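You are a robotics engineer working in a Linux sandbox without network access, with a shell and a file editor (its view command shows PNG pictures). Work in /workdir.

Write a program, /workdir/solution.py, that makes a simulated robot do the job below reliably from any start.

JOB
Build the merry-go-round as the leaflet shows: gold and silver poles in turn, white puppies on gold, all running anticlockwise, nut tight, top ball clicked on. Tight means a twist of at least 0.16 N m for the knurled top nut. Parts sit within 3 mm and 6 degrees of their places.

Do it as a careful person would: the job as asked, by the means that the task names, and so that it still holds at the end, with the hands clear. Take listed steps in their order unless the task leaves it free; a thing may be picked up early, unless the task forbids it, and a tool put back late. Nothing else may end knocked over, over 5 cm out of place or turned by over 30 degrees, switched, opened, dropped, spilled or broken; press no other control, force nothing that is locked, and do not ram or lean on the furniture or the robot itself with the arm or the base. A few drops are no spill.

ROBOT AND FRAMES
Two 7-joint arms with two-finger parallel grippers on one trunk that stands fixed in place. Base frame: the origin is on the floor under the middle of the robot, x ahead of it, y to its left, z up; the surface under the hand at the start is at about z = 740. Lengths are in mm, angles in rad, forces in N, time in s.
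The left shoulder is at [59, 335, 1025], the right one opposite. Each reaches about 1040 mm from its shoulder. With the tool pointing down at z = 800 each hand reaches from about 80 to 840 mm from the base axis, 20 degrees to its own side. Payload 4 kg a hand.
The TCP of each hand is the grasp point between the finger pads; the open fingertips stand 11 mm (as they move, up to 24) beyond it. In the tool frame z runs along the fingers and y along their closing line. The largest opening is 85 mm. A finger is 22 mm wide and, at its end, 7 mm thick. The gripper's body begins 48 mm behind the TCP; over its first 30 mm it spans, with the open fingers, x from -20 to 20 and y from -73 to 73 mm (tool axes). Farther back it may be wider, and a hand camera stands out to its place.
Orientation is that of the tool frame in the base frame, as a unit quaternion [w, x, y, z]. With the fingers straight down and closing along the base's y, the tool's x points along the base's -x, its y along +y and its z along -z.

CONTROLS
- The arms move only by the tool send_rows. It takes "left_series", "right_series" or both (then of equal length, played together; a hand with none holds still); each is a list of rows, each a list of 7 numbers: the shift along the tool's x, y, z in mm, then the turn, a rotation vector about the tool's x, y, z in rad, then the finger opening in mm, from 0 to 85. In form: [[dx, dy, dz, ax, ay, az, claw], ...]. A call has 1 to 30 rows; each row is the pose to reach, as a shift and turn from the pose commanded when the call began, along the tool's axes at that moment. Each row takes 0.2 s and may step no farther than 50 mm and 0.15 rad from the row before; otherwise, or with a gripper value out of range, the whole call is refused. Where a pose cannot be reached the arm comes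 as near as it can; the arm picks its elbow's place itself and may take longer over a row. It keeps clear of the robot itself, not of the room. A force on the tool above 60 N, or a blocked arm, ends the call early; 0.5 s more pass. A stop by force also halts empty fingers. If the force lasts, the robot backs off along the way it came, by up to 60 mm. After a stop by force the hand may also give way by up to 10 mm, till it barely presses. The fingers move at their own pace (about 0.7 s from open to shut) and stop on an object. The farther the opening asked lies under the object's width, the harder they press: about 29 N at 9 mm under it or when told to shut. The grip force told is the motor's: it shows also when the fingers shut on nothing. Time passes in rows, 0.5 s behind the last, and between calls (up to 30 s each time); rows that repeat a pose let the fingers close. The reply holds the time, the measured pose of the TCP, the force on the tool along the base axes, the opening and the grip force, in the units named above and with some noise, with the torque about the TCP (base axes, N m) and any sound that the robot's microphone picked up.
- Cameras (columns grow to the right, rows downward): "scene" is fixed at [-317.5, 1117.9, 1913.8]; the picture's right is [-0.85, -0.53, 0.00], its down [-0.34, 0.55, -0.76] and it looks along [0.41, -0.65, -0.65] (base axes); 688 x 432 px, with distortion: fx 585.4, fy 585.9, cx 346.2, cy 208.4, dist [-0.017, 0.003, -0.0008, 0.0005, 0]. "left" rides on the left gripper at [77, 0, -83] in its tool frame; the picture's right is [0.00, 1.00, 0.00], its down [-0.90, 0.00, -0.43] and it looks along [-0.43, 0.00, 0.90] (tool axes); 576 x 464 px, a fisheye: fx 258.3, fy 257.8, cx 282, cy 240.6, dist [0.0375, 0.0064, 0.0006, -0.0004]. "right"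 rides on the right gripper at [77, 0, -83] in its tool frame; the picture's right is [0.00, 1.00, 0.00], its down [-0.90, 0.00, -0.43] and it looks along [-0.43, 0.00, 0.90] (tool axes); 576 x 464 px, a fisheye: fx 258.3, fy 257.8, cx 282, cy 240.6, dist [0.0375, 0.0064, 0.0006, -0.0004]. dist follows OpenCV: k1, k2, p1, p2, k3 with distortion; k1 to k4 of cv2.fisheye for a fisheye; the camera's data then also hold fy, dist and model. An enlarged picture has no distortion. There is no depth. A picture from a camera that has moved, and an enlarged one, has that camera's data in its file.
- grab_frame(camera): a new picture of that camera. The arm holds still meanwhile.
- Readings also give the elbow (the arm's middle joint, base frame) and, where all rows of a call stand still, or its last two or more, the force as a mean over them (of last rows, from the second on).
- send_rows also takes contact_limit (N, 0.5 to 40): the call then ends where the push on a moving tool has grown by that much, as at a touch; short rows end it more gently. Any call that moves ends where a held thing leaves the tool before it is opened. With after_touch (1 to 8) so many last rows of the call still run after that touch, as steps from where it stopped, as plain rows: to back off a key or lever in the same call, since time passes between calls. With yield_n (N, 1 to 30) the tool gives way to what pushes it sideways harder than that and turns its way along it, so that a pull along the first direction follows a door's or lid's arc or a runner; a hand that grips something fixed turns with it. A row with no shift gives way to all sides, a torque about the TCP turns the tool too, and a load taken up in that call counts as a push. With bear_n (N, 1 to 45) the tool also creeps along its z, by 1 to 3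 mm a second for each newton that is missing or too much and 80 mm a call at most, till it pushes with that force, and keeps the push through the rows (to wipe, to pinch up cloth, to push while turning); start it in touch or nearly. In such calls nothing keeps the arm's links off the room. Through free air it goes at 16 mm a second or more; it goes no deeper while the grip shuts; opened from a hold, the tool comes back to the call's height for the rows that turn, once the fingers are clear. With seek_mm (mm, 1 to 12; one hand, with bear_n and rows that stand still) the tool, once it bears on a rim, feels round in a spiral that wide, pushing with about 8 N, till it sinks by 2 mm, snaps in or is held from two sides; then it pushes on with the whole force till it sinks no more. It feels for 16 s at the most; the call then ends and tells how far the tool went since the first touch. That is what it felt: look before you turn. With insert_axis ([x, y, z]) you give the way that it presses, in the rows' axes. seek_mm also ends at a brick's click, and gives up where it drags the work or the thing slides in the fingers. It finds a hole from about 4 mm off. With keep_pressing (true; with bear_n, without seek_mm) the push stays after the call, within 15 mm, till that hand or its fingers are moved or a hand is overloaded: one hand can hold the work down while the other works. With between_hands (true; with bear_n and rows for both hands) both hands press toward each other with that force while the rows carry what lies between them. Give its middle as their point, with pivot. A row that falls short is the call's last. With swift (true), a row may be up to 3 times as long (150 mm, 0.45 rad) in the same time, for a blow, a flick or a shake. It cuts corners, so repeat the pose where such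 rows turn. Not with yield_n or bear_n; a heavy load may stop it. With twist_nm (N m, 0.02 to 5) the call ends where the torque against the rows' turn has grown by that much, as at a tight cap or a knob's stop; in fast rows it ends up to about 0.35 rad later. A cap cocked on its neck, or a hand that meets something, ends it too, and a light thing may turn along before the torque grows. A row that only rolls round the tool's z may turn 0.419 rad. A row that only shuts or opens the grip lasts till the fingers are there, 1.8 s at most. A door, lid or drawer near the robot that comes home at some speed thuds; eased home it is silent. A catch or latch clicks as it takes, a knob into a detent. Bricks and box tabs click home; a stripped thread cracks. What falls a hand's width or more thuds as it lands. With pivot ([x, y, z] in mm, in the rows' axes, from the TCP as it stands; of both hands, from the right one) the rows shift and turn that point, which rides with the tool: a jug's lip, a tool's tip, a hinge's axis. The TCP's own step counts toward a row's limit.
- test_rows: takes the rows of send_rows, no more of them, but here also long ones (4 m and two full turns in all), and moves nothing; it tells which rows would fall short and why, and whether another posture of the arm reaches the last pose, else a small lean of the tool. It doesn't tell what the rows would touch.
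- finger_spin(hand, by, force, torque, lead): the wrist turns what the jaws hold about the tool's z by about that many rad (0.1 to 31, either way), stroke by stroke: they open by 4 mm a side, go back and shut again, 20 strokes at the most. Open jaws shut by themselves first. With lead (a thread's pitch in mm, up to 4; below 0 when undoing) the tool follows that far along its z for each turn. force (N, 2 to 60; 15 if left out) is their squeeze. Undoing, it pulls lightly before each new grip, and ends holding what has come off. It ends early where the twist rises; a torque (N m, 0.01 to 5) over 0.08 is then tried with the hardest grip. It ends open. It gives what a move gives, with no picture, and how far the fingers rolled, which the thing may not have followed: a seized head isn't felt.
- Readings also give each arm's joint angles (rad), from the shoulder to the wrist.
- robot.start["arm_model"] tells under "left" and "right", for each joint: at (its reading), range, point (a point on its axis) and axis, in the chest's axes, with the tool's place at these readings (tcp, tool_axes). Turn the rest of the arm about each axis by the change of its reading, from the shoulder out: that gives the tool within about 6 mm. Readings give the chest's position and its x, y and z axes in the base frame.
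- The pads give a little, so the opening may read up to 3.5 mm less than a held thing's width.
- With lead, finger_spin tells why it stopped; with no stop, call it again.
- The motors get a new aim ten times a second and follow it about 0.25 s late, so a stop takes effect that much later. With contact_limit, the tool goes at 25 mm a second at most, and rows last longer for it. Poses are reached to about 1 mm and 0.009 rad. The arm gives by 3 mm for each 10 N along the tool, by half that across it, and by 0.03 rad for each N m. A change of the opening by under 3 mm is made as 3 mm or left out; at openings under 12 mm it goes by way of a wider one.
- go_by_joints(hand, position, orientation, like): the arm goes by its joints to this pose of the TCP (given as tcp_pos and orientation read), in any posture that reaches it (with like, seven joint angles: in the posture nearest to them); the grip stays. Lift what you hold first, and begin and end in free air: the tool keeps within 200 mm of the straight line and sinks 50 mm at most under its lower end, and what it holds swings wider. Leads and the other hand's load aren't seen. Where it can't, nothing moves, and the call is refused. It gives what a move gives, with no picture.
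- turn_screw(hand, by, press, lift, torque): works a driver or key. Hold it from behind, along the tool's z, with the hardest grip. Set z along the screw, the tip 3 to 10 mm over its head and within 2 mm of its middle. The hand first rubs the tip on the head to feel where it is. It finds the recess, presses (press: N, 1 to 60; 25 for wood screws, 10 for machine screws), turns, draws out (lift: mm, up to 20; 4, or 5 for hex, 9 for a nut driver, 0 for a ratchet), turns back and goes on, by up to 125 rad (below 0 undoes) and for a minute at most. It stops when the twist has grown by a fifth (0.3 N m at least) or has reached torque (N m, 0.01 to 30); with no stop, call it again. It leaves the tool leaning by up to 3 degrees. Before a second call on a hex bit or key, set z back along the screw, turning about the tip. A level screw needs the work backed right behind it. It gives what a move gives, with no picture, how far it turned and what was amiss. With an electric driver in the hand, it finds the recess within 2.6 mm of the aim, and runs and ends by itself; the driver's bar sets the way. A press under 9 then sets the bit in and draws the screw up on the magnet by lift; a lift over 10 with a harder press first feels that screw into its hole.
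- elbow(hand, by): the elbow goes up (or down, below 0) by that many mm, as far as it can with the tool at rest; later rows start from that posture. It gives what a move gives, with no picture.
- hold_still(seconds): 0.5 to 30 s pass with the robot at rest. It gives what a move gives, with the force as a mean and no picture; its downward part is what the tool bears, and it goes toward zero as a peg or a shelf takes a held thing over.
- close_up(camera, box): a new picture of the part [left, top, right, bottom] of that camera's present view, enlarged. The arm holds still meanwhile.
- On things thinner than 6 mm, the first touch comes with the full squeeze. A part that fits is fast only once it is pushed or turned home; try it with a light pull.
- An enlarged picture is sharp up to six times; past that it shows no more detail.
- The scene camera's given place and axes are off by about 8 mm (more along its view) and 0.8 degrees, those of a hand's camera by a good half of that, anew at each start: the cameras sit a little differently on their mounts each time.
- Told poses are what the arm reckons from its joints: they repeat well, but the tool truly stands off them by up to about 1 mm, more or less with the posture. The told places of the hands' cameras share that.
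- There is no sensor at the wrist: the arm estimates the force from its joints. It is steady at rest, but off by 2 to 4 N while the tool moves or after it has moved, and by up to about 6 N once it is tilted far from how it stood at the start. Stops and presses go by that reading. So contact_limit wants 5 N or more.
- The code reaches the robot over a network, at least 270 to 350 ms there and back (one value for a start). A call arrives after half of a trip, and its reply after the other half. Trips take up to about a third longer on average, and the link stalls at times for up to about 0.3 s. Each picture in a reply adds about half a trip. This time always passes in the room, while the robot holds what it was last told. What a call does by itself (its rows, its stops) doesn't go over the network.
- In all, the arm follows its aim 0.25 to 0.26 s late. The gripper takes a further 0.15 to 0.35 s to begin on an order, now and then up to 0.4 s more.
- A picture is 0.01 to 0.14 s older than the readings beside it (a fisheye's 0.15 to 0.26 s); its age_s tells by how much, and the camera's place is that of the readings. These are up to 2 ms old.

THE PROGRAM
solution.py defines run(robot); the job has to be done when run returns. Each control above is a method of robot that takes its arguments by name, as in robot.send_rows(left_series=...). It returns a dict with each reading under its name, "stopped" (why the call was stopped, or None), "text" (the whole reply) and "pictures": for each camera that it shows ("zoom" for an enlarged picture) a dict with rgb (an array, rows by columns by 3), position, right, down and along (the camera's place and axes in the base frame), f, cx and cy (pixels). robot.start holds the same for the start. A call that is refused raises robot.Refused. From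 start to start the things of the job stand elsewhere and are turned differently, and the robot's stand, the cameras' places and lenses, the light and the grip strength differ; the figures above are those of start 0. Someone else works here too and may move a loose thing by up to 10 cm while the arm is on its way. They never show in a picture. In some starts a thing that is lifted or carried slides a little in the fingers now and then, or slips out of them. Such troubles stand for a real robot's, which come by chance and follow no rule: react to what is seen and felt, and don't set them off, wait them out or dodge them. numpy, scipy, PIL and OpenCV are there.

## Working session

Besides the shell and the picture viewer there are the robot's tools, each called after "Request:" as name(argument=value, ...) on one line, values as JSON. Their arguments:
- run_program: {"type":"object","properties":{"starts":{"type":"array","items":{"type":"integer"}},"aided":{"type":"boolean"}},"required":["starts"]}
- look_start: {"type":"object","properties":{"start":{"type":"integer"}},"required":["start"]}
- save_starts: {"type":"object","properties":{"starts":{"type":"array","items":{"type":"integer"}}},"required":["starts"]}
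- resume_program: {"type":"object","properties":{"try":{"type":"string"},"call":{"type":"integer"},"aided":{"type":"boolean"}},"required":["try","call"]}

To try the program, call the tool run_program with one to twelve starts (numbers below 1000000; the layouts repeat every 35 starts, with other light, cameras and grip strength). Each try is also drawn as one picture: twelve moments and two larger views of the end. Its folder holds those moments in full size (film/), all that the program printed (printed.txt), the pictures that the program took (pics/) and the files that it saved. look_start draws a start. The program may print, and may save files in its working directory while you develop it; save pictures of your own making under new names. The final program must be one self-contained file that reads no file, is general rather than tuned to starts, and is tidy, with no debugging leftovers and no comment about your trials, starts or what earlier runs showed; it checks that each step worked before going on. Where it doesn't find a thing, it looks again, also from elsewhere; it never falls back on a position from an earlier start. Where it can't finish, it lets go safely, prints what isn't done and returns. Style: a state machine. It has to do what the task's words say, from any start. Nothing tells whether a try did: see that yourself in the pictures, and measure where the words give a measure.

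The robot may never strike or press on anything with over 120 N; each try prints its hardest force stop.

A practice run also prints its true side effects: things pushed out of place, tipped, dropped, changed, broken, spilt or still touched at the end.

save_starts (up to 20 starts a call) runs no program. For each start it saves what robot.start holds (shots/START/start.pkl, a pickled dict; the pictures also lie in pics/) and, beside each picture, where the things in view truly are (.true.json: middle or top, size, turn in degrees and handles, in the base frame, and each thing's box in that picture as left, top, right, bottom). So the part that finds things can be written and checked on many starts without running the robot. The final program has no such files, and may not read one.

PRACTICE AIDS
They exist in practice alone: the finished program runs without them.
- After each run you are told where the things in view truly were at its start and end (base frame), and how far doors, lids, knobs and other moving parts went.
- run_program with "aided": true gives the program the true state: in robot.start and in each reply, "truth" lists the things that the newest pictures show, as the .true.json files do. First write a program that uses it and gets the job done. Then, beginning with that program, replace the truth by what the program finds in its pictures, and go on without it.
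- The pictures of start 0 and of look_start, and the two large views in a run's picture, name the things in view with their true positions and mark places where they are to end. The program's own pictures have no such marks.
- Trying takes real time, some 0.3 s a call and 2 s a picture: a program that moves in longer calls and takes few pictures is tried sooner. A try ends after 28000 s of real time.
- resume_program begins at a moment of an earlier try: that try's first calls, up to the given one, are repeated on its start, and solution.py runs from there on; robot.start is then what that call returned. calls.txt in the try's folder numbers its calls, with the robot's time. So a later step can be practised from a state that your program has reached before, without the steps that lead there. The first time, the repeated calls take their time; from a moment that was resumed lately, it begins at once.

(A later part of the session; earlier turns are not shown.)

```bash
cd /workdir; wc -l dev/src/*.py; cat dev/src/00_header.py dev/src/10_geometry.py dev/src/15_arm.py
```

```text
    13 dev/src/00_header.py
   290 dev/src/10_geometry.py
   121 dev/src/15_arm.py
   165 dev/src/20_parts.py
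   272 dev/src/30_vision.py
   256 dev/src/50_hand.py
   159 dev/src/55_find.py
   138 dev/src/60_plan.py
   574 dev/src/70_job.py
  1988 total
"""Builds the puppy merry-go-round as its leaflet shows.

Every part has a geometric model. The hand cameras find the parts by colour and then measure them by
fitting the models' edges to close pictures. Grips, views and paths are chosen by testing a model of
the gripper against those of the things. The class Job at the end is the state machine.
"""
import functools
import itertools
from collections import Counter, namedtuple

import cv2
import numpy as np
from scipy.spatial.transform import Rotation
# ---------------------------------------------------------------- geometry

X, Y, Z = np.eye(3)
RED, TEAL, GOLD, WHITE, BROWN, WOOD, GREEN, PLAIN, STRIPED = range(9)


def unit(v):
    v = np.asarray(v, float)
    return v / np.maximum(np.linalg.norm(v, axis=-1, keepdims=True), 1e-9)


def turn(axis, angle):
    return Rotation.from_rotvec(np.asarray(axis, float) * angle).as_matrix()


def rotvec(R):
    return Rotation.from_matrix(R).as_rotvec()


def orthonormal(R):
    return Rotation.from_matrix(R).as_matrix()


def pose(p=(0, 0, 0), R=np.eye(3)):
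    T = np.eye(4)
    T[:3, :3], T[:3, 3] = R, p
    return T


def inverse(T):
    return pose(-T[:3, :3].T @ T[:3, 3], T[:3, :3].T)


def carry(T, points):
    return np.asarray(points, float) @ T[:3, :3].T + T[:3, 3]


def shifted(T, by):
    return pose(T[:3, 3] + by, T[:3, :3])


def angle_between(a, b):
    return float(np.arccos(np.clip(unit(a) @ unit(b), -1, 1)))


def least_turn(a, b):
    """The shortest rotation that takes direction a to direction b."""
    axis = np.cross(a, b)
    if np.linalg.norm(axis) < 1e-9:
        axis = np.cross(a, X if abs(a[0]) < 0.9 else Y)
    return turn(unit(axis), angle_between(a, b))


def heading(v):
    return float(np.arctan2(v[1], v[0]))


def wrap(angle, period=2 * np.pi):
    return (angle + period / 2) % period - period / 2


def flat(angle):
    return np.array([np.cos(angle), np.sin(angle), 0.0])


def thin_out(count, most):
    return np.unique(np.linspace(0, count - 1, min(count, most)).astype(int))


def steps(low, high, size):
    count = max(1, round((high - low) / size))
    return low + (np.arange(count) + 0.5) * (high - low) / count


def samples(*columns):
    return np.stack(np.broadcast_arrays(*columns), 1)


class Outline:
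    """A closed polygon with its signed distance field."""
    CELL, MARGIN = 0.25, 24.0

    def __init__(self, corners):
        self.corners = np.array(corners, float)
        ahead = np.roll(self.corners, -1, axis=0)
        if (self.corners[:, 0] * ahead[:, 1] - self.corners[:, 1] * ahead[:, 0]).sum() < 0:
            self.corners = self.corners[::-1]
        self.sides = np.roll(self.corners, -1, axis=0) - self.corners
        self.normals = unit(self.sides[:, ::-1] * [1, -1])
        self.low, self.high = self.corners.min(0) - self.MARGIN, self.corners.max(0) + self.MARGIN
        width, height = np.ceil((self.high - self.low) / self.CELL).astype(int) + 1
        mask = np.zeros((height, width), np.uint8)
        cv2.fillPoly(mask, [np.round((self.corners - self.low) / self.CELL * 16).astype(np.int32)], 1, shift=4)
        outside = cv2.distanceTransform(1 - mask, cv2.DIST_L2, 5)
        inside = cv2.distanceTransform(mask, cv2.DIST_L2, 5)
        self.field = (outside - inside + mask) * self.CELL

    def about_axis(self):
        """For the profile of a solid body: one that has no side along the axis."""
        return Outline([(r or -30, z) for r, z in self.corners]) if self.corners[:, 0].min() == 0 else self

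    def distance(self, u, v):
        cu, cv = np.clip(u, self.low[0], self.high[0]), np.clip(v, self.low[1], self.high[1])
        near = self.field[((cv - self.low[1]) / self.CELL + 0.5).astype(int),
                          ((cu - self.low[0]) / self.CELL + 0.5).astype(int)]
        return near + np.hypot(u - cu, v - cv)

    def walk(self, spacing):
        """Points along the sides, each with the number of its side."""
        counts = np.maximum(1, np.round(np.linalg.norm(self.sides, axis=1) / spacing)).astype(int)
        side = np.repeat(np.arange(len(counts)), counts)
        share = np.concatenate([(np.arange(n) + 0.5) / n for n in counts])
        return self.corners[side] + self.sides[side] * share[:, None], side


class Shape:
    """A rigid body: distance fields, edge samples and coloured surface samples.

    An edge sample is a point, its tangent and the normals of its two faces; a surface sample is a
    point and its normal.
    """

    def __init__(self, fields, edges, skin, colours):
        self.fields, self.edges, self.skin, self.colours = fields, edges, skin, colours
        points = skin[:, 0]
        self.middle, self.half = (points.max(0) + points.min(0)) / 2, (points.max(0) - points.min(0)) / 2
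        self.radius = np.linalg.norm(points - self.middle, axis=1).max() + 2

    def __add__(self, other):
        return Shape(self.fields + other.fields, np.concatenate([self.edges, other.edges]),
                     np.concatenate([self.skin, other.skin]), np.concatenate([self.colours, other.colours]))

    def at(self, T):
        def move(samples):
            moved = samples @ T[:3, :3].T
            moved[:, 0] += T[:3, 3]
            return moved
        back = inverse(T)
        return Shape([(field, frame @ back) for field, frame in self.fields],
                     move(self.edges), move(self.skin), self.colours)

    def painted(self, colour, where):
        """The same body with another colour on the surface points that `where` picks."""
        return Shape(self.fields, self.edges, self.skin, np.where(where(*self.skin[:, 0].T), colour, self.colours))

    def only(self, where):
        """The same body, to be looked for only by the edges and surface points that `where` picks."""
        return Shape(self.fields, self.edges[where(*self.edges[:, 0].T)], *[a[where(*self.skin[:, 0].T)] for a in (self.skin, self.colours)])

    def plain(self):
        """The same body, as an obstacle that is not looked for."""
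        return Shape(self.fields, self.edges[:0], self.skin, np.full(len(self.skin), PLAIN))

    def distance(self, points):
        return np.min([field(carry(frame, points)) for field, frame in self.fields], axis=0)

    def hides(self, points, eye):
        """Which of the points lie behind this body, seen from the eye."""
        way = unit(eye - points)
        along = ((self.middle - points) * way).sum(1)
        miss = np.linalg.norm(points + along[:, None] * way - self.middle, axis=1)
        hidden = np.zeros(len(points), bool)
        travelled = np.maximum(0.8, along - self.radius)
        end = np.minimum(along + self.radius, np.linalg.norm(eye - points, axis=1) - 30)
        live = np.flatnonzero((miss < self.radius) & (travelled < end))
        for step in range(30):
            if not len(live):
                break
            gap = self.distance(points[live] + way[live] * travelled[live, None])
            hidden[live] = gap < -0.3
            travelled[live] += np.maximum(gap, 0.8 + 0.1 * step)
            live = live[~hidden[live] & (travelled[live] < end[live])]
        return hidden

    def contour(self, eye, most, wanted):
        """Wanted edge points seen from the eye, the direction across each, and which ones are silhouette."""
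        point, tangent, first, second = self.edges.transpose(1, 0, 2)
        sight = eye - point
        a, b = (first * sight).sum(1) > 0, (second * sight).sum(1) > 0
        crease = (first * second).sum(1) < np.cos(0.5)
        pick = np.flatnonzero((a != b) | (crease & a))
        pick = pick[wanted(point[pick])]
        pick = pick[thin_out(len(pick), 2 * most)]
        pick = pick[~self.hides(point[pick] + 0.3 * unit(first[pick] + second[pick]), eye)]
        pick = pick[thin_out(len(pick), most)]
        across = unit(np.cross(tangent[pick], sight[pick]))
        across *= np.where((across * (first[pick] + second[pick])).sum(1) < 0, -1, 1)[:, None]
        return point[pick], across, (a != b)[pick]

    def face(self, eye, most, wanted):
        """Wanted surface points well seen from the eye, their colours, and which share of all they stand for."""
        point, normal = self.skin.transpose(1, 0, 2)
        facing = np.flatnonzero((normal * unit(eye - point)).sum(1) > 0.35)
        pick = np.random.default_rng(0).permutation(facing[wanted(point[facing])])
        share, pick = len(pick) / max(len(facing), 1), pick[:2 * most]
        pick = pick[~self.hides(point[pick] + 0.3 * normal[pick], eye)][:most]
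        return point[pick], self.colours[pick], share


def lathe(profile, colour=PLAIN, spacing=2.0):
    """A body turned about z from a closed profile of (radius, height) corners."""
    outline = Outline(profile)
    section = outline.about_axis()

    def ring(vector, angles):
        return np.c_[vector[0] * np.cos(angles), vector[0] * np.sin(angles), np.full(len(angles), vector[1])]

    def spread(radius):
        return np.linspace(0, 2 * np.pi, int(max(12, 2 * np.pi * radius / spacing)), endpoint=False)

    edges, skin = [], []
    for k, corner in enumerate(outline.corners):
        if corner[0] > 0:
            angles = spread(1.5 * corner[0])
            edges.append(np.stack([ring(corner, angles), ring((1, 0), angles + np.pi / 2),
                                   ring(outline.normals[k - 1], angles), ring(outline.normals[k], angles)], 1))
    angles = np.linspace(0, 2 * np.pi, 72, endpoint=False)
    for point, k in zip(*outline.walk(spacing / 1.5)):
        if point[0] > 0 and outline.normals[k, 0] > 0.1:
            edges.append(np.stack([ring(point, angles), ring(unit(outline.sides[k]), angles),
                                   ring(outline.normals[k], angles - np.pi / 72),
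                                   ring(outline.normals[k], angles + np.pi / 72)], 1))
    for point, k in zip(*outline.walk(spacing)):
        if point[0] > 0:
            skin.append(np.stack([ring(point, spread(point[0])), ring(outline.normals[k], spread(point[0]))], 1))
    skin = np.concatenate(skin)
    return Shape([(lambda p: section.distance(np.hypot(p[:, 0], p[:, 1]), p[:, 2]), np.eye(4))],
                 np.concatenate(edges), skin, np.full(len(skin), colour))


def square(profile, colour=PLAIN, spacing=1.5):
    """A body of square section about z from a closed profile of (half width, height) corners."""
    outline = Outline(profile)
    section = outline.about_axis()
    edges, skin = [], []
    for k, (half, z) in enumerate(outline.corners):
        if half > 0:
            (r0, z0), (r1, z1) = outline.normals[k - 1], outline.normals[k]
            edges.append(samples(samples(half, steps(-half, half, spacing / 1.5), z), Y, [r0, 0, z0], [r1, 0, z1]))
    for (half, z), k in zip(*outline.walk(spacing)):
        if half > 0:
            (dr, dz), (nr, nz) = outline.sides[k], outline.normals[k]
            edges.append(np.array([[[half, half, z], unit([dr, dr, dz]), [nr, 0, nz], [0, nr, nz]]]))
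            skin.append(samples(samples(half, steps(-half, half, spacing), z), [nr, 0, nz]))
    edges, skin = (np.concatenate([np.concatenate(side) @ turn(Z, k * np.pi / 2) for k in range(4)]) for side in (edges, skin))
    return Shape([(lambda p: section.distance(np.abs(p[:, :2]).max(1), p[:, 2]), np.eye(4))],
                 edges, skin, np.full(len(skin), colour))


def prism(corners, half_width, colour=PLAIN, spacing=2.0):
    """A body drawn out along y from an outline of (x, z) corners."""
    outline = Outline(corners)

    def lift(points, y):
        points = np.atleast_2d(points)
        return np.stack(np.broadcast_arrays(points[:, 0], y, points[:, 1]), 1)

    def field(p):
        across, along = outline.distance(p[:, 0], p[:, 2]), np.abs(p[:, 1]) - half_width
        return np.hypot(np.maximum(across, 0), np.maximum(along, 0)) + np.minimum(np.maximum(across, along), 0)

    (x0, z0), (x1, z1) = outline.corners.min(0), outline.corners.max(0)
    grid = np.stack(np.meshgrid(steps(x0, x1, spacing), steps(z0, z1, spacing)), -1).reshape(-1, 2)
    grid = grid[outline.distance(*grid.T) < 0]
    rim, side = outline.walk(spacing / 1.5)
    edges, skin = [], []
    for sign in (-1, 1):
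        edges.append(samples(lift(rim, sign * half_width), lift(unit(outline.sides[side]), 0),
                             lift(outline.normals[side], 0), sign * Y))
        skin.append(samples(lift(grid, sign * half_width), sign * Y))
    for y in steps(-half_width, half_width, spacing / 1.5):
        edges.append(samples(lift(outline.corners, y), Y, lift(np.roll(outline.normals, 1, 0), 0),
                             lift(outline.normals, 0)))
    rim, side = outline.walk(spacing)
    for y in steps(-half_width, half_width, spacing):
        skin.append(samples(lift(rim, y), lift(outline.normals[side], 0)))
    skin = np.concatenate(skin)
    return Shape([(field, np.eye(4))], np.concatenate(edges), skin, np.full(len(skin), colour))


def block(half_x, half_y, bottom, top, colour=PLAIN, spacing=2.0):
    return prism([(-half_x, bottom), (half_x, bottom), (half_x, top), (-half_x, top)], half_y, colour, spacing)


def tube(bore, radius, bottom, top, colour=PLAIN, spacing=2.0):
    return lathe([(bore, bottom), (radius, bottom), (radius, top), (bore, top)], colour, spacing)


def joined(shapes):
    return functools.reduce(Shape.__add__, shapes)
# ---------------------------------------------------------------- arms

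LENS = pose([76.8, 0, -82.7], turn(Y, -np.radians(25.5)) @ turn(Z, np.pi / 2))


def tool_axes(yaw, tilt=0.0):
    """Fingers down and the camera toward the robot, then tilted (the camera rises) and turned."""
    return turn(Z, yaw) @ np.diag([-1.0, 1, -1]) @ turn(Y, tilt)


def fingertip(opening):
    """How far the fingertips stand beyond the TCP."""
    return np.sqrt(57.5 ** 2 - (opening / 2 - 5.7) ** 2) - 33


def bar(start, end, half_x, half_thickness, spacing):
    """A link with blunt ends between two (y, z) points of the tool frame."""
    start, end = np.array([0, *start]), np.array([0, *end])
    length, t = np.linalg.norm(end - start), half_thickness
    corners = [(-t, -0.4 * t), (-0.4 * t, -t), (0.4 * t, -t), (t, -0.4 * t)]
    corners += [(-x, length - z) for x, z in corners]
    along = unit(end - start)
    return prism(corners, half_x, spacing=spacing).at(pose(start, np.column_stack([np.cross(X, along), X, along])))


@functools.cache
def gripper_body():
    palm = prism([(-20, -48), (20, -48), (41, -80), (41, -100), (-41, -100), (-41, -80)], 20, spacing=5)
    wrist = lathe([(0, -76), (20, -76), (32, -93), (39, -95), (39, -142), (46, -150), (46, -356), (0, -356)], spacing=9)
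    return (palm.at(pose(R=turn(Z, np.pi / 2))) + wrist + block(12, 21, -123, -82, spacing=4).at(pose([-37, 0, 0]))
            + block(18, 17, -30, -4, spacing=5).at(LENS) + prism([(37, -128), (37, -113), (70, -98), (70, -113)], 12, spacing=6)
            + block(24, 47, -176, -128, spacing=8).at(pose([59, 0, 0])))


@functools.cache
def gripper(opening):
    """The whole hand in the tool frame, at an opening in whole mm."""
    pad, tip = opening / 2, fingertip(opening)
    knuckle = (55 + 7 * opening / 85, -63 - 24 * opening / 85)
    finger = (block(11, 3.75, tip - 37.5, tip, spacing=2.5).at(pose([0, pad + 3.75, 0]))
              + block(9, 3, tip - 40, tip - 5, spacing=3).at(pose([0, pad + 10, 0]))
              + bar((13.2, -77), (pad + 7.5, tip - 45), 19.5, 6.5, 4)
              + bar((pad + 25.5, tip - 51), knuckle, 13.5, 6.5, 4)
              + bar((pad + 9, tip - 44), (pad + 25.5, tip - 51), 13.5, 6, 5)
              + bar((30, -83), knuckle, 13.5, 6.5, 6))
    return gripper_body() + finger + finger.at(pose(R=turn(Z, np.pi)))


class Arm:
    """The kinematics of one arm, from the robot's own model of it."""
    SWIVELS = np.radians(np.arange(-84, 85, 7.0))

    def __init__(self, model, chest):
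        self.rest, (self.low, self.high) = np.array(model['at']), np.array(model['range']).T
        self.points, self.axes = carry(chest, model['point']), unit(model['axis']) @ chest[:3, :3].T
        self.tool = chest @ pose(model['tcp'], orthonormal(np.transpose(model['tool_axes'])))
        self.shoulder, elbow, wrist = self.points[1::2]
        self.side = np.sign(self.shoulder[1])
        self.columns = np.array([self.shoulder, self.shoulder * [1, -1, 1], chest[:3, 3]])[:, :2]
        self.upper, self.lower, self.hand = np.linalg.norm(np.diff([self.shoulder, elbow, wrist, self.tool[:3, 3]], axis=0), axis=1)
        rough = self.chain(unit(elbow - self.shoulder)[None], unit(wrist - elbow)[None], self.tool)
        self.signs = np.sign((rough[0, 1:-1] * self.axes).sum(1))
        rough[0, 1:-1] = self.axes * self.signs[:, None]
        self.rest_twists = self.twists(rough)[0]

    @staticmethod
    def chain(upper, lower, tool):
        first = unit(np.cross(Z, upper))
        first *= np.where(first[:, 1:2] < 0, -1, 1)
        return np.stack(np.broadcast_arrays(Y, Z, first, upper, unit(np.cross(upper, lower)), lower,
                                            unit(np.cross(lower, tool[:3, 2])), tool[:3, 2], tool[:3, 1]), 1)

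    @staticmethod
    def twists(chain):
        before, axis, after = chain[:, :-2], chain[:, 1:-1], chain[:, 2:]
        return np.arctan2((np.cross(before, after) * axis).sum(-1), (before * after).sum(-1))

    def forward(self, angles):
        """The tool's pose and the places of shoulder, elbow and wrist."""
        T, joints = np.eye(4), []
        for point, axis, angle in zip(self.points, self.axes, angles - self.rest):
            joints.append(carry(T, point))
            R = turn(axis, angle)
            T = T @ pose(point - R @ point, R)
        return T @ self.tool, np.array(joints[1::2])

    def postures(self, T):
        """For each swivel of the elbow, joint angles near those that give the pose, and their strain."""
        wrist = T[:3, 3] - self.hand * T[:3, 2]
        span, way = np.linalg.norm(wrist - self.shoulder), unit(wrist - self.shoulder)
        along = (span ** 2 + self.upper ** 2 - self.lower ** 2) / (2 * span)
        if not self.upper - self.lower < span < self.upper + self.lower - 12 or np.linalg.norm(self.columns - wrist[:2], axis=1).min() < 165:
            return np.zeros((len(self.SWIVELS), 7)), np.full(len(self.SWIVELS), np.inf)
        up = unit(Z - way * way[2])
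        out = np.outer(np.cos(self.SWIVELS), up) + np.outer(np.sin(self.SWIVELS), np.cross(way, up))
        elbow = self.shoulder + along * way + np.sqrt(self.upper ** 2 - along ** 2) * out
        twists = self.twists(self.chain(unit(elbow - self.shoulder), unit(wrist - elbow), T))
        angles = wrap(self.rest + self.signs * (twists - self.rest_twists))
        room = np.minimum(angles - self.low, self.high - angles)
        inward = self.side * (self.shoulder[1] - elbow[:, 1])
        strain = (3 * np.exp(-room / 0.18).sum(1) + 0.6 * self.SWIVELS ** 2 + 0.1 * angles[:, 0] ** 2
                  + (np.maximum(inward, 0) / 200) ** 2)
        free = (elbow[:, 2] > 1080) & (np.linalg.norm(elbow[:, :2] - self.columns[2], axis=1) > 130)
        return angles, np.where((room.min(1) > 0.09) & free, strain, np.inf)

    def posture(self, poses, now=None):
        """The easiest joint angles for the first pose from which the others follow, and the strain."""
        angles, strains = zip(*map(self.postures, poses))
        strain = np.max(strains, axis=0)
        for before, after in zip(angles, angles[1:]):
            strain[np.abs(after - before)[:, 3:].max(1) > 1.6] = np.inf
        if now is not None:
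            strain = strain + 0.25 * np.abs(angles[0] - now).max(1)
        return angles[0][strain.argmin()], strain.min()

    def nearest(self, T, now):
        """The joint angles for the pose that lie nearest to the present ones, if any lie near."""
        angles, _ = self.postures(T)
        usable = ((angles > self.low) & (angles < self.high)).all(1)
        gap = np.where(usable, np.abs(angles - now).max(1), np.inf)
        return angles[gap.argmin()] if gap.min() < 1.4 else None
```

```bash
cd /workdir; cat dev/src/20_parts.py; cat dev/harness.py; cat solution.py
```

```text
# ---------------------------------------------------------------- the things

TABLE, TRAY_HEIGHT, BORE, ROD_TOP, POLE_TOP = 740.0, 18.0, 4.45, 214.0, 96.0
UPRIGHT = [np.eye(4)]


def spins(count, period=2 * np.pi):
    return [pose(R=turn(Z, angle)) for angle in np.arange(count) * period / count]


def skews(most, pace):
    """Turns about z to either side by up to so many degrees, the smallest first."""
    return [pose(R=turn(Z, np.radians(angle))) for angle in sorted(np.arange(-most, most + 1, pace), key=abs)]


def lying(height, rise=0.0, headings=spins(12, np.pi)):
    """Rest poses with the part's z axis level, or rising by an angle, and its origin at this height."""
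    return [spin @ pose([0, 0, height], turn(Y, np.pi / 2 - rise)) for spin in headings]


Style = namedtuple('Style', 'width point grip cost')


def styles(width, point, across, depth, tilts, cost=0.0, facing=np.eye(3)):
    """Ways to hold a part by a point, the earlier tilts (in degrees) being preferred.

    The point lies `depth` behind the fingertips and `across` off the pads' middle. The fingers close
    along the y axis of `facing`. A style's grip is the part's pose in the tool frame.
    """
    on_pad = [across, 0, fingertip(width) - depth]
    return [Style(width, np.array(point), pose(on_pad, tool_axes(0, np.radians(tilt)).T) @ inverse(pose(point, facing)), cost + 0.15 * rank)
            for rank, tilt in enumerate(tilts)]


def low_styles(width, point, overlap, tilts, cost, facing=np.eye(3), plumb=0):
    """Grips close over the table: the lowest corner of the pads reaches past the held point only by the overlap.

    `plumb` is the tilt at which the tool points straight down when the part lies on the table.
    """
    leans = np.radians(np.subtract(tilts, plumb))
    return [styles(width, point, overlap * np.sin(lean) - 11 * np.sign(lean), overlap * np.cos(lean), [tilt], cost + 0.15 * rank, facing)[0]
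            for rank, (tilt, lean) in enumerate(zip(tilts, leans))]


def fallen_styles(width, point, overlap, cost=3, facing=np.eye(3)):
    """Grips for a part that lies on its side; the slanting ones let it be stood up."""
    tilts = np.array([45, 57, 70, 90, 110, 128])
    return [style for sign in (1, -1) for style in low_styles(width, point, overlap, sign * tilts, cost, facing, sign * 90)]


def puppy_styles(half_turn):
    """A standing puppy is held by its flanks, a lying one from nose to tail or from a foot to what is above it."""
    grips = styles(12, 18.5 * Z, 0, 6.5, (-22, 22, -28, 28, -15, 15, -35, 35, 0), 0, half_turn)
    for overlap, cost in ((4.5, 3), (2, 5)):
        grips += fallen_styles(53.7, [1.65, 0, 29.3], overlap, cost, turn(Z, np.pi / 2) @ half_turn)
        for roll in (np.pi / 2, -np.pi / 2):
            grips += low_styles(35.6, [18.5, 0, 20.3], overlap, (0, 25, -25), cost, turn(X, roll) @ half_turn)
            grips += low_styles(32.5, [-22, 0, 17.4], overlap, (0, 25, -25), cost + 2, turn(X, roll) @ half_turn)
    return grips


class Kind:
    """A kind of thing: its shape, the colour it is sought by, the poses it may rest in and how it is held.

    `sides` are the turns about its axis by which it may be gripped, `seatings` those in which it may
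    be built in, and `flip` is a turn upside down that leaves it the same.
    """

    def __init__(self, name, shape, colour, rests=UPRIGHT, grips=(), sides=spins(24), seatings=spins(24), flips=False):
        self.name, self.shape, self.colour, self.rests = name, shape, colour, rests
        self.grips, self.sides, self.seatings = grips, sides, seatings
        self.flips = [np.eye(4)] + [pose(2 * shape.middle, turn(Y, np.pi))] * flips


def pole_shape(collar, colour):
    return square([(0, 0), (3, 0), (3, collar - 4), (5.5, collar - 4), (5.5, collar), (3, collar), (3, POLE_TOP - 4),
                   (1.5, POLE_TOP), (0, POLE_TOP)], colour)


def puppy_shape(colour):
    outline = [(-26.2, 1), (-15.2, 2.5), (-9.7, 7), (9.8, 7), (16.3, 2.5), (25.8, 2.5), (17.6, 13), (19.8, 19), (21.8, 24.2),
               (26.3, 25), (28.3, 27), (28.5, 29.5), (27.3, 31.5), (24.8, 32.3), (23.3, 35.5), (20.3, 37.6), (17.3, 38.1),
               (14.3, 37.2), (12, 34.5), (11.3, 31), (11.1, 27), (8.3, 23.2), (3.3, 23.9), (-2.7, 23.9), (-8.7, 23),
               (-13.2, 21.5), (-16.7, 22.7), (-19.7, 25.5), (-21.3, 29.5), (-21.4, 33), (-23.1, 33.8), (-25.2, 30),
               (-24.7, 25), (-22.2, 20.5), (-19.4, 17.5), (-18.7, 13)]
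    hole = square([(3.35, 20), (5, 20), (5, 23.8), (3.35, 23.8)]).only(lambda x, y, z: (np.maximum(abs(x), abs(y)) < 3.5) & (z > 23.5) | (z == 20))
    return prism(outline, 6, colour) + hole


def ball_shape():
    globe = [(round(12.6 * np.cos(a), 3), 19.5 + 12.6 * np.sin(a)) for a in np.linspace(-0.883, np.pi / 2, 14)]
    return lathe([(0, 8), (4.2, 8), (4.2, 0), (8, 0), *globe], RED, 1.5)


def peg(x, y, height=8):
    return tube(0, 3.5, 0, height, spacing=4).at(pose([x, y, TRAY_HEIGHT]))


POLE_HOLDERS = [pose([-62, y, TRAY_HEIGHT]) for y in 95 - 38 * np.arange(6)]
CRADLES = [pose([x, y, TRAY_HEIGHT], turn(Z, -np.pi / 2)) for x in (-120, -68) for y in (-78, 0, 78)]
SOCKETS = [spin @ pose([64, 0, 6]) for spin in spins(6)]
SOCKET = square([(3.35, 0), (7, 0), (7, 14), (5.2, 14), (3.35, 11)], GOLD)
ROD = lathe([(0, 24), (4, 24), (4, ROD_TOP - 1), (3, ROD_TOP), (0, ROD_TOP)])
ROD_TIP = ROD.only(lambda x, y, z: z > ROD_TOP - 30)
BOARD = block(150, 118, 0, TRAY_HEIGHT, WOOD, 8)
SLANTS = (25, -25, 45, -45)
SKEWS = skews(20, 5)

LEAFLET = Kind('leaflet', prism([(0, 0), (146, 268), (165, 0)], 211, WHITE, 10).only(lambda x, y, z: x < 0.55 * z + 2), WHITE, SKEWS)
POLE_TRAY = Kind('pole tray', BOARD + joined(
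    [block(7.5, 7.5, 0, 16, spacing=4).at(T) for T in POLE_HOLDERS] + [peg(-116, y) for y in (89, 32, -14, -56, -95)]
    + [peg(-11, -95), peg(56, 20, 20)]).plain(), WOOD, SKEWS)
PUPPY_TRAY = Kind('puppy tray', BOARD + joined(
    [block(31, 9.5, 0, 5, spacing=4).at(T @ pose([1.3, 0, 0])) for T in CRADLES] + [peg(58, 0, 20)]).plain(), WOOD, SKEWS)
BASE = Kind('base', lathe([(0, 6), (92, 6), (92, 15.6), (85, 15.6), (85, 24), (0, 24)], RED, 4) + ROD, RED)
RING = Kind('bearing ring', tube(BORE, 18, 0, 9, WHITE), WHITE, UPRIGHT + lying(18), flips=True,
            grips=styles(36, 7 * Z, 6, 3, (-35, -39)) + low_styles(36, 5 * Z, 3.3, (0, 20, -20, 45, -45), 1))
TURNTABLE = Kind('turntable', tube(BORE, 86, 0, 6, TEAL, 4) + tube(BORE, 15, 6, 27, WHITE, 2.5) + joined([SOCKET.at(T) for T in SOCKETS]),
                 TEAL, spins(8, np.pi / 3), styles(30, 17.5 * Z, 4, 6, (-36, -40)) + styles(30, 17 * Z, 0, 8, (0,), 1))
DRUM = Kind('drum', tube(BORE, 23, 0, 44, TEAL + STRIPED, 2.5), TEAL + STRIPED, UPRIGHT + lying(23),
            styles(46, 23 * Z, 2, 10, (-38, -44, -50, -57, 75, 90, 45, 0)), flips=True)
SPACER = Kind('spacer', tube(BORE, 11, 0, 33, GOLD), GOLD, UPRIGHT + lying(11),
              styles(22, 20 * Z, 3, 7, (-36, -42)) + styles(22, 17 * Z, 0, 5, (-50, 75, 90, 45, 0), 0.5), flips=True)
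POLE_GRIPS = styles(6, 85 * Z, 0, 11, (0, 15, -15, 28, -28)) + fallen_styles(6, 64 * Z, 2.6)
GOLD_POLE = Kind('gold pole', pole_shape(46, GOLD), GOLD, spins(4, np.pi / 2) + lying(8, -0.054, spins(48)), POLE_GRIPS, spins(4), spins(4))
SILVER_POLE = Kind('silver pole', pole_shape(26, PLAIN), WHITE, spins(4, np.pi / 2) + lying(6.5, -0.038, spins(48)), POLE_GRIPS, spins(4), spins(4))
PUPPY_RESTS = spins(24) + [spin @ pose(6 * Z, turn(X, roll)) for roll in (np.pi / 2, -np.pi / 2) for spin in spins(24)]
PUPPY_GRIPS = puppy_styles(np.eye(3)) + puppy_styles(turn(Z, np.pi))
WHITE_PUPPY = Kind('white puppy', puppy_shape(WHITE), WHITE, PUPPY_RESTS, PUPPY_GRIPS, spins(1), spins(1))
BROWN_PUPPY = Kind('brown puppy', puppy_shape(BROWN), BROWN, PUPPY_RESTS, PUPPY_GRIPS, spins(1), spins(1))
CANOPY = Kind('canopy', lathe([(BORE, 9), (84, 9), (84, 0), (88, 0), (88, 12), (14, 31), (14, 47.7), (BORE, 47.7)], GOLD, 3.5)
              .painted(RED + STRIPED, lambda x, y, z: (z > 12) & (np.hypot(x, y) > 14.5)), RED,
              grips=styles(28, 40 * Z, 0, 7, (0,)) + styles(28, 41 * Z, 0, 5, (15, -15), 1) + low_styles(28, 41 * Z, 7, SLANTS[:2], 3))
BEAD = Kind('bead', lathe([(BORE, 0), (9, 0), (12, 3.5), (13.2, 8), (12, 12.5), (9, 16), (BORE, 16)], TEAL, 1.5), TEAL,
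            UPRIGHT + lying(13.2), low_styles(26.4, 8 * Z, 5.8, (0,), 0) + low_styles(26.4, 8 * Z, 6, SLANTS, 3), flips=True)
NUT = Kind('nut', lathe([(4.3, 0), (7, 0), (7, 4), (13.8, 4), (13.8, 11.4), (13.2, 12), (4.3, 12)], GOLD, 1.5), GOLD, UPRIGHT + lying(13.8),
           low_styles(27.6, 8 * Z, 5, (0,), 0) + low_styles(27.6, 8 * Z, 5.5, SLANTS, 2))
BALL = Kind('top ball', ball_shape(), RED, UPRIGHT + lying(8.2, 0.235, spins(18)),
            styles(25, 19.5 * Z, 0, 7, (0,)) + styles(25, 19.5 * Z, 0, 4, (38, -38, 57, -57), 0.3) + styles(25, 19.5 * Z, 0, 7, (76, -76), 0.3))
POLE_TIP_GRIPS = styles(6, 90 * Z, 0, 5, (0, 15, -15))
PRESS_ON_BALL = styles(0, 32 * Z, 0, -5, (0,))


class Thing:
    """One thing on the table. It may ride on another, its carrier. `misses` are places where it was sought in vain."""

    def __init__(self, kind):
        self.kind, self.shape, self.carrier, self.offset, self.misses = kind, kind.shape, None, None, []

    @property
    def T(self):
        return self.carrier.T @ self.offset if self.carrier else self.offset

    @property
    def middle(self):
        return carry(self.T, self.shape.middle)

    def rides_on(self, other):
        return self is other or (self.carrier is not None and self.carrier.rides_on(other))

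    def put(self, T, carrier=None):
        self.carrier, self.offset = carrier, inverse(carrier.T) @ T if carrier else T

    def shift_to(self, T):
        self.put(T, self.carrier)
"""development wrapper: logs fits and states, saves overlays, checkpoints"""
import sys,time,pickle,os,copy,traceback; sys.path.insert(0,'/workdir/dev')
import numpy as np, cv2
def instrument(P,robot,pictures=True):
    S=dict(n=0,calls=0,t=0,state='',t0=time.time(),truth=None); log=open('log.txt','w'); os.makedirs('fits',exist_ok=True)
    def say(*a): print(*a,file=log,flush=True)
    P.say=say
    def pr(*a): print(*a); say('  !!',*a)
    P.print=pr
    class R:
        Refused=robot.Refused; start=robot.start
        def __getattr__(s,name):
            f=getattr(robot,name)
            def g(**kw):
                try: r=f(**kw)
                except robot.Refused as e:
                    say('   REFUSED',name,e,{k:np.round(v,3).tolist() if k!='hand' else v for k,v in kw.items() if 'series' not in k},'from',S.get('q',{}).get(kw.get('hand'))); raise
                S['calls']+=1; S['t']=r.get('t',S['t'])
                if 'left_width' in r: S['q']={h:(r[h+'_joint angles'],r[h+'_tcp_pos']) for h in('left','right')}
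                if r.get('truth'):
                    S['truth']=r['truth']; th=r['truth']['things'] if isinstance(r['truth'],dict) else r['truth']; K=S.setdefault('known',{})
                    for t in th: K[t['name']]=t
                    K['poles']=[t for t in th if 'pole' in t['name']]
                extra=[k for k in r if 'sound' in k or 'heard' in k]
                if r.get('stopped') or extra or name in('finger_spin',) or (name=='test_rows' and 'short' in r['text']):
                    say(f"   call {S['calls']+S.get('base',0)} {name} stopped={r.get('stopped')}",{k:r[k] for k in extra+['fingers rolled','strokes'] if k in r},r['text'][-300:] if name=='test_rows' else '',
                        *[f"{h}: F={r[h+'_contact_force']} w={r[h+'_width']} p={r[h+'_tcp_pos']}" for h in('left','right') if h+'_width' in r and (h+'_series' in kw or kw.get('hand')==h)])
                return r
            return g
    def draw(v,shape,T,solids):
        im=v.picture['rgb'][...,::-1].copy(); pts=v.contour(shape,T,solids,260)[0]
        for u in P.pixels(v.picture,v.local(P.carry(T,pts))): cv2.circle(im,tuple(np.round(u*8).astype(int).tolist()),7,(255,0,255),-1,cv2.LINE_AA,3)
        return im
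    names={id(k.shape):k.name for k in vars(P).values() if isinstance(k,P.Kind)}; names[id(P.ROD_TIP)]='rod tip'
    def true_off(shape,T):
        th=S['truth'] or []; th=th['things'] if isinstance(th,dict) else th; pts=P.carry(T,shape.skin[:,0]); m=(pts.min(0)+pts.max(0))/2
        key=names.get(id(shape),'?').split()[-1].replace('spacer','column')
        c=[np.array(t['centre'])-m for t in th if key in t['name']]
        return ' true-%s'%np.round(min(c,key=np.linalg.norm),1) if c else ''
    def report(tag,views,shape,T,r,solids,axes=np.eye(3),piv=None):
        piv=shape.middle if piv is None else piv; S['n']+=1
        say(f"   {tag}#{S['n']} q={r.quality:.2f} at {P.carry(r.T,piv).round(1)} d={((P.carry(r.T,piv)-P.carry(T,piv))@axes).round(1)} rot={np.degrees(P.rotvec(r.T[:3,:3]@T[:3,:3].T)@axes).round(1)} lean={np.degrees(P.angle_between(r.T[:3,2],P.Z)):.1f}"+true_off(shape,r.T))
        if pictures: cv2.imwrite(f"fits/{S['n']:03d}_{S['state']}.jpg",np.hstack([cv2.resize(draw(v,shape,r.T,solids),(576,576)) for v in views]))
        pickle.dump(dict(views=[dict(pic=v.picture,tool=v.tool,lens=v.hand.lens,green=v.hand.green,width=v.hand.width) for v in views],T=T,found=r.T,state=S['state'],part=S.get('part'),tag=tag,shape=names.get(id(shape)),solids=[(names.get(id(a)),b) for a,b in solids],truth=S['truth']),open(f"fits/{S['n']:03d}.pkl",'wb'))
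    fit0=P.fit
    def fit(views,shape,T,doubt,solids,*a,**k):
        r=fit0(views,shape,T,doubt,solids,*a,**k)
        if S['state'] not in('survey','take_stock','calibrate','search') and views[0].picture['f']>300 and not S.get('quiet'):
            report('fit',views,shape,T,r,solids,piv=a[2] if len(a)>2 else k.get('pivot'))
        return r
    P.fit=fit
    def quietly(name,after):
        f0=getattr(P,name)
        def f(*a,**k):
            S['quiet']=S.get('quiet',0)+1
            try: r=f0(*a,**k)
            finally: S['quiet']-=1
            after(r,*a,**k); return r
        setattr(P,name,f)
    quietly('located',lambda r,views,shape,starts,reach,doubt,solids,**k: report('loc',views,shape,starts[0],r,solids,piv=k.get('pivot')))
    quietly('in_fingers',lambda r,view,shape,grip,pivot,solids: report('held',[view],shape,view.tool@grip,r,solids,piv=pivot))
    quietly('measured',lambda r,views,thing,scene: report('meas',views,thing.shape,thing.T,r,scene.solids(scene.riders(thing))))
    cal0=P.calibrate
    def cal(views,shape,T,solids):
        S['cal']=S.get('cal',0)+1
        pickle.dump(dict(views=[dict(pic=v.picture,tool=v.tool,lens=v.hand.lens,green=v.hand.green,width=v.hand.width) for v in views],T=T,shape=names.get(id(shape)),side=views[0].hand.side,solids=[(names.get(id(a)),b) for a,b in solids],truth=S['truth']),open(f"fits/cal{S['cal']}.pkl",'wb'))
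        r=cal0(views,shape,T,solids); e=P.inverse(P.LENS)@views[0].hand.lens
        say('   calibrate',len(views),'q',round(r.quality,2),r.T[:3,3].round(1),e[:3,3].round(2),np.degrees(P.rotvec(e[:3,:3])).round(2))
        if pictures: cv2.imwrite(f"fits/cal{S['cal']}.jpg",np.hstack([cv2.resize(draw(v,shape,r.T,solids),(288,288)) for v in views]))
        return r
    P.calibrate=cal
    def leans(job):
        T=S.get('known',{}); tt=T.get('teal turntable')
        if not tt or not job.turntable.carrier: return
        out=[]
        for t in T.get('poles',[]):
            c=np.array(t['centre'][:2])-tt['centre'][:2]
            if abs(np.linalg.norm(c)-64)<9 and abs(t['centre'][2]-827)<4: out.append((t['name'][0],round(np.degrees(np.arctan2(c[1],c[0]))),t['tilt']))
        if out: say('   truth leans',out,'table',tt['yaw'],tt['tilt'])
    travel0=P.Hand.travel
    def travel(hand,goal,then=()):
        try: return travel0(hand,goal,then)
        except P.Stuck as e:
            if 'slipped' in str(e): raise
            f=f"stuck_{S['calls']+S.get('base',0)}.pkl"; say('   travel stuck',e,f)
            checkpoint(P,S['job'],S,f,dict(side=hand.side,goal=goal,then=then)); raise
    P.Hand.travel=travel
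    enter0=P.Job.enter
    def enter(job,state):
        S['job']=job; S['state']=state.__name__; S['part']=job.part.kind.name if job.steps else None
        say(f"[{S['calls']+S.get('base',0)} t={S['t']:.0f} real={time.time()-S['t0']:.0f}] {state.__name__} {job.part.kind.name if job.steps else ''}")
        if state.__name__=='next_step':
            checkpoint(P,job,S); leans(job)
        if state.__name__=='search': checkpoint(P,job,S,f"pre_{S['calls']+S.get('base',0)}.pkl")
        if state.__name__=='grasp':
            p=job.pick; say('   pick',p.hand.side,'tilt',round(np.degrees(P.angle_between(p.tool[:3,2],-P.Z))),'yaw',round(np.degrees(P.wrap(P.heading(p.tool[:3,1])-np.pi/2))),'open',p.opening,'cost',round(p.cost,2))
        before=[None if t.T is None else t.middle for t in job.scene.things]
        r=enter0(job,state)
        if state.__name__=='take_stock':
            say('   ',[(t.kind.name,None if t.T is None else t.middle.round().astype(int).tolist()) for t in job.large+job.small])
        if state.__name__=='search':
            say('    moved:',[(t.kind.name,None if b is None else b.round().astype(int).tolist(),None if t.T is None else t.middle.round().astype(int).tolist(),None if t.T is None else round(np.degrees(P.angle_between(t.T[:3,2],P.Z)))) for t,b in zip(job.scene.things,before) if (b is None)!=(t.T is None) or b is not None and not any(o is not None and u.kind is t.kind and np.linalg.norm(o-t.middle)<0.5 for u,o in zip(job.scene.things,before))])
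        if state.__name__ in('take_stock','search'):
            pickle.dump(dict(log=[dict(hand=v.hand.side,tag='survey',pic=v.picture,tool=v.tool,opening=round(min(85,v.hand.width))) for v in job.views],truth=S['truth'],green={h.side:h.green for h in job.hands},lens={h.side:h.lens for h in job.hands}),open(f"views_{S['calls']+S.get('base',0)}.pkl",'wb'))
        return r
    P.Job.enter=enter
    return R(),S
def checkpoint(P,job,S,file=None,extra=None):
    th=job.scene.things
    d=dict(things=[(None if t.carrier is None else th.index(t.carrier),t.offset) for t in th],left=sum(1 for s in job.steps if s.carrier),table=job.scene.table,
           hands=[dict(lens=h.lens,claw=h.claw,green=h.green,fisheye=h.fisheye,arm=h.arm.__dict__) for h in job.hands],model=job.robot.start.get('arm_model'))
    d['v2']=1; d['extra']=extra; d['now']=[dict(T=h.T,angles=h.angles,width=h.width,grip=h.grip,load=None if h.load is None else th.index(h.load)) for h in job.hands]
    d['chest']={k:job.robot.start[k] for k in('chest position','chest axes')}
    pickle.dump(d,open(file or f"ck_{S['calls']+S.get('base',0)}.pkl",'wb'))
def restore(P,robot,file):
    d=pickle.load(open(file,'rb')); st=dict(robot.start)
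    if 'left_tcp_pos' not in st: st.update(robot.hold_still(seconds=0.5))
    st['arm_model']=d['model']; st['pictures']={s:h['fisheye'] for s,h in zip(('left','right'),d['hands'])}
    type(robot).start=st; job=P.Job(robot); th=job.scene.things
    for t,(c,o) in zip(th,d['things']): t.carrier=None if c is None else th[c]; t.offset=o
    job.steps=job.steps[len(job.steps)-d['left']-3*('v2' not in d):]; job.scene.table=d['table']
    for h,e in zip(job.hands,d['hands']): h.lens,h.claw,h.green=e['lens'],e['claw'],e['green']
    job.uncalibrated=[]; job.rounds=1
    return job
def go(robot,resume=None,stop=None):
    import prog as P
    R,S=instrument(P,robot)
    if resume:
        job=restore(P,R,resume); state=job.next_step; S['base']=int(resume.split('_')[-1][:-4])
    else: job=P.Job(R); state=job.survey
    try:
        while state and not (stop and stop(job,state)): state=job.enter(state)
    except Exception: traceback.print_exc(file=sys.stdout)
    print('left',len(job.steps),'t',S['t'],'real',round(time.time()-S['t0']))
    job.S=S; return job

def offline(file):
    import prog as P
    d=pickle.load(open(file,'rb'))
    class R: start=dict(pickle.load(open('/workdir/shots/0/start.pkl','rb')),**d['chest'])
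    job=restore(P,R(),file)
    for h,e in zip(job.hands,d['now']): h.T,h.angles,h.width,h.grip=e['T'],e['angles'],e['width'],e['grip']; h.load=None if e['load'] is None else job.scene.things[e['load']]
    return job,d['extra']
import sys; sys.path.insert(0,'/workdir/dev')
import harness
def run(robot):
    import prog as P, numpy as np, time
    job=harness.go(robot,stop=lambda job,state: state==job.next_step); say=P.say; S=job.S
    keep=[h.lens for h in job.hands]; ring,tt=job.ring,job.turntable; T0=job.base.T
    for h in job.hands[::-1]:
        h.lens=P.LENS; job.ring=job.turntable=job.base; job.uncalibrated=[h]
        try: job.calibrate()
        except Exception as e: say('base cal failed',e)
        job.base.put(T0); job.base.misses.clear()
    job.ring,job.turntable=ring,tt; job.uncalibrated=[]
    for h,l in zip(job.hands,keep): h.lens=l
    steps=job.steps
    for st in steps:
        if st.state!=job.choose or st.part not in job.small+[job.canopy]: continue
        job.steps=[st]; job.setbacks=job.passes=0; t0=time.process_time()
        r=job.enter(job.choose); say('   plan',round(time.process_time()-t0,1),'s detour' if len(job.steps)>1 else 's',job.pick and (job.pick.hand.side,round(job.pick.cost,1)))
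        if r!=job.aim: continue
        try: job.use(job.pick.hand)
        except P.Stuck as e: say('use',e); continue
        r=job.enter(job.inspect); say('   ->',r and r.__name__)
    print('cpu',time.process_time(),'t',S['t'],'real',time.time()-S['t0'])
```

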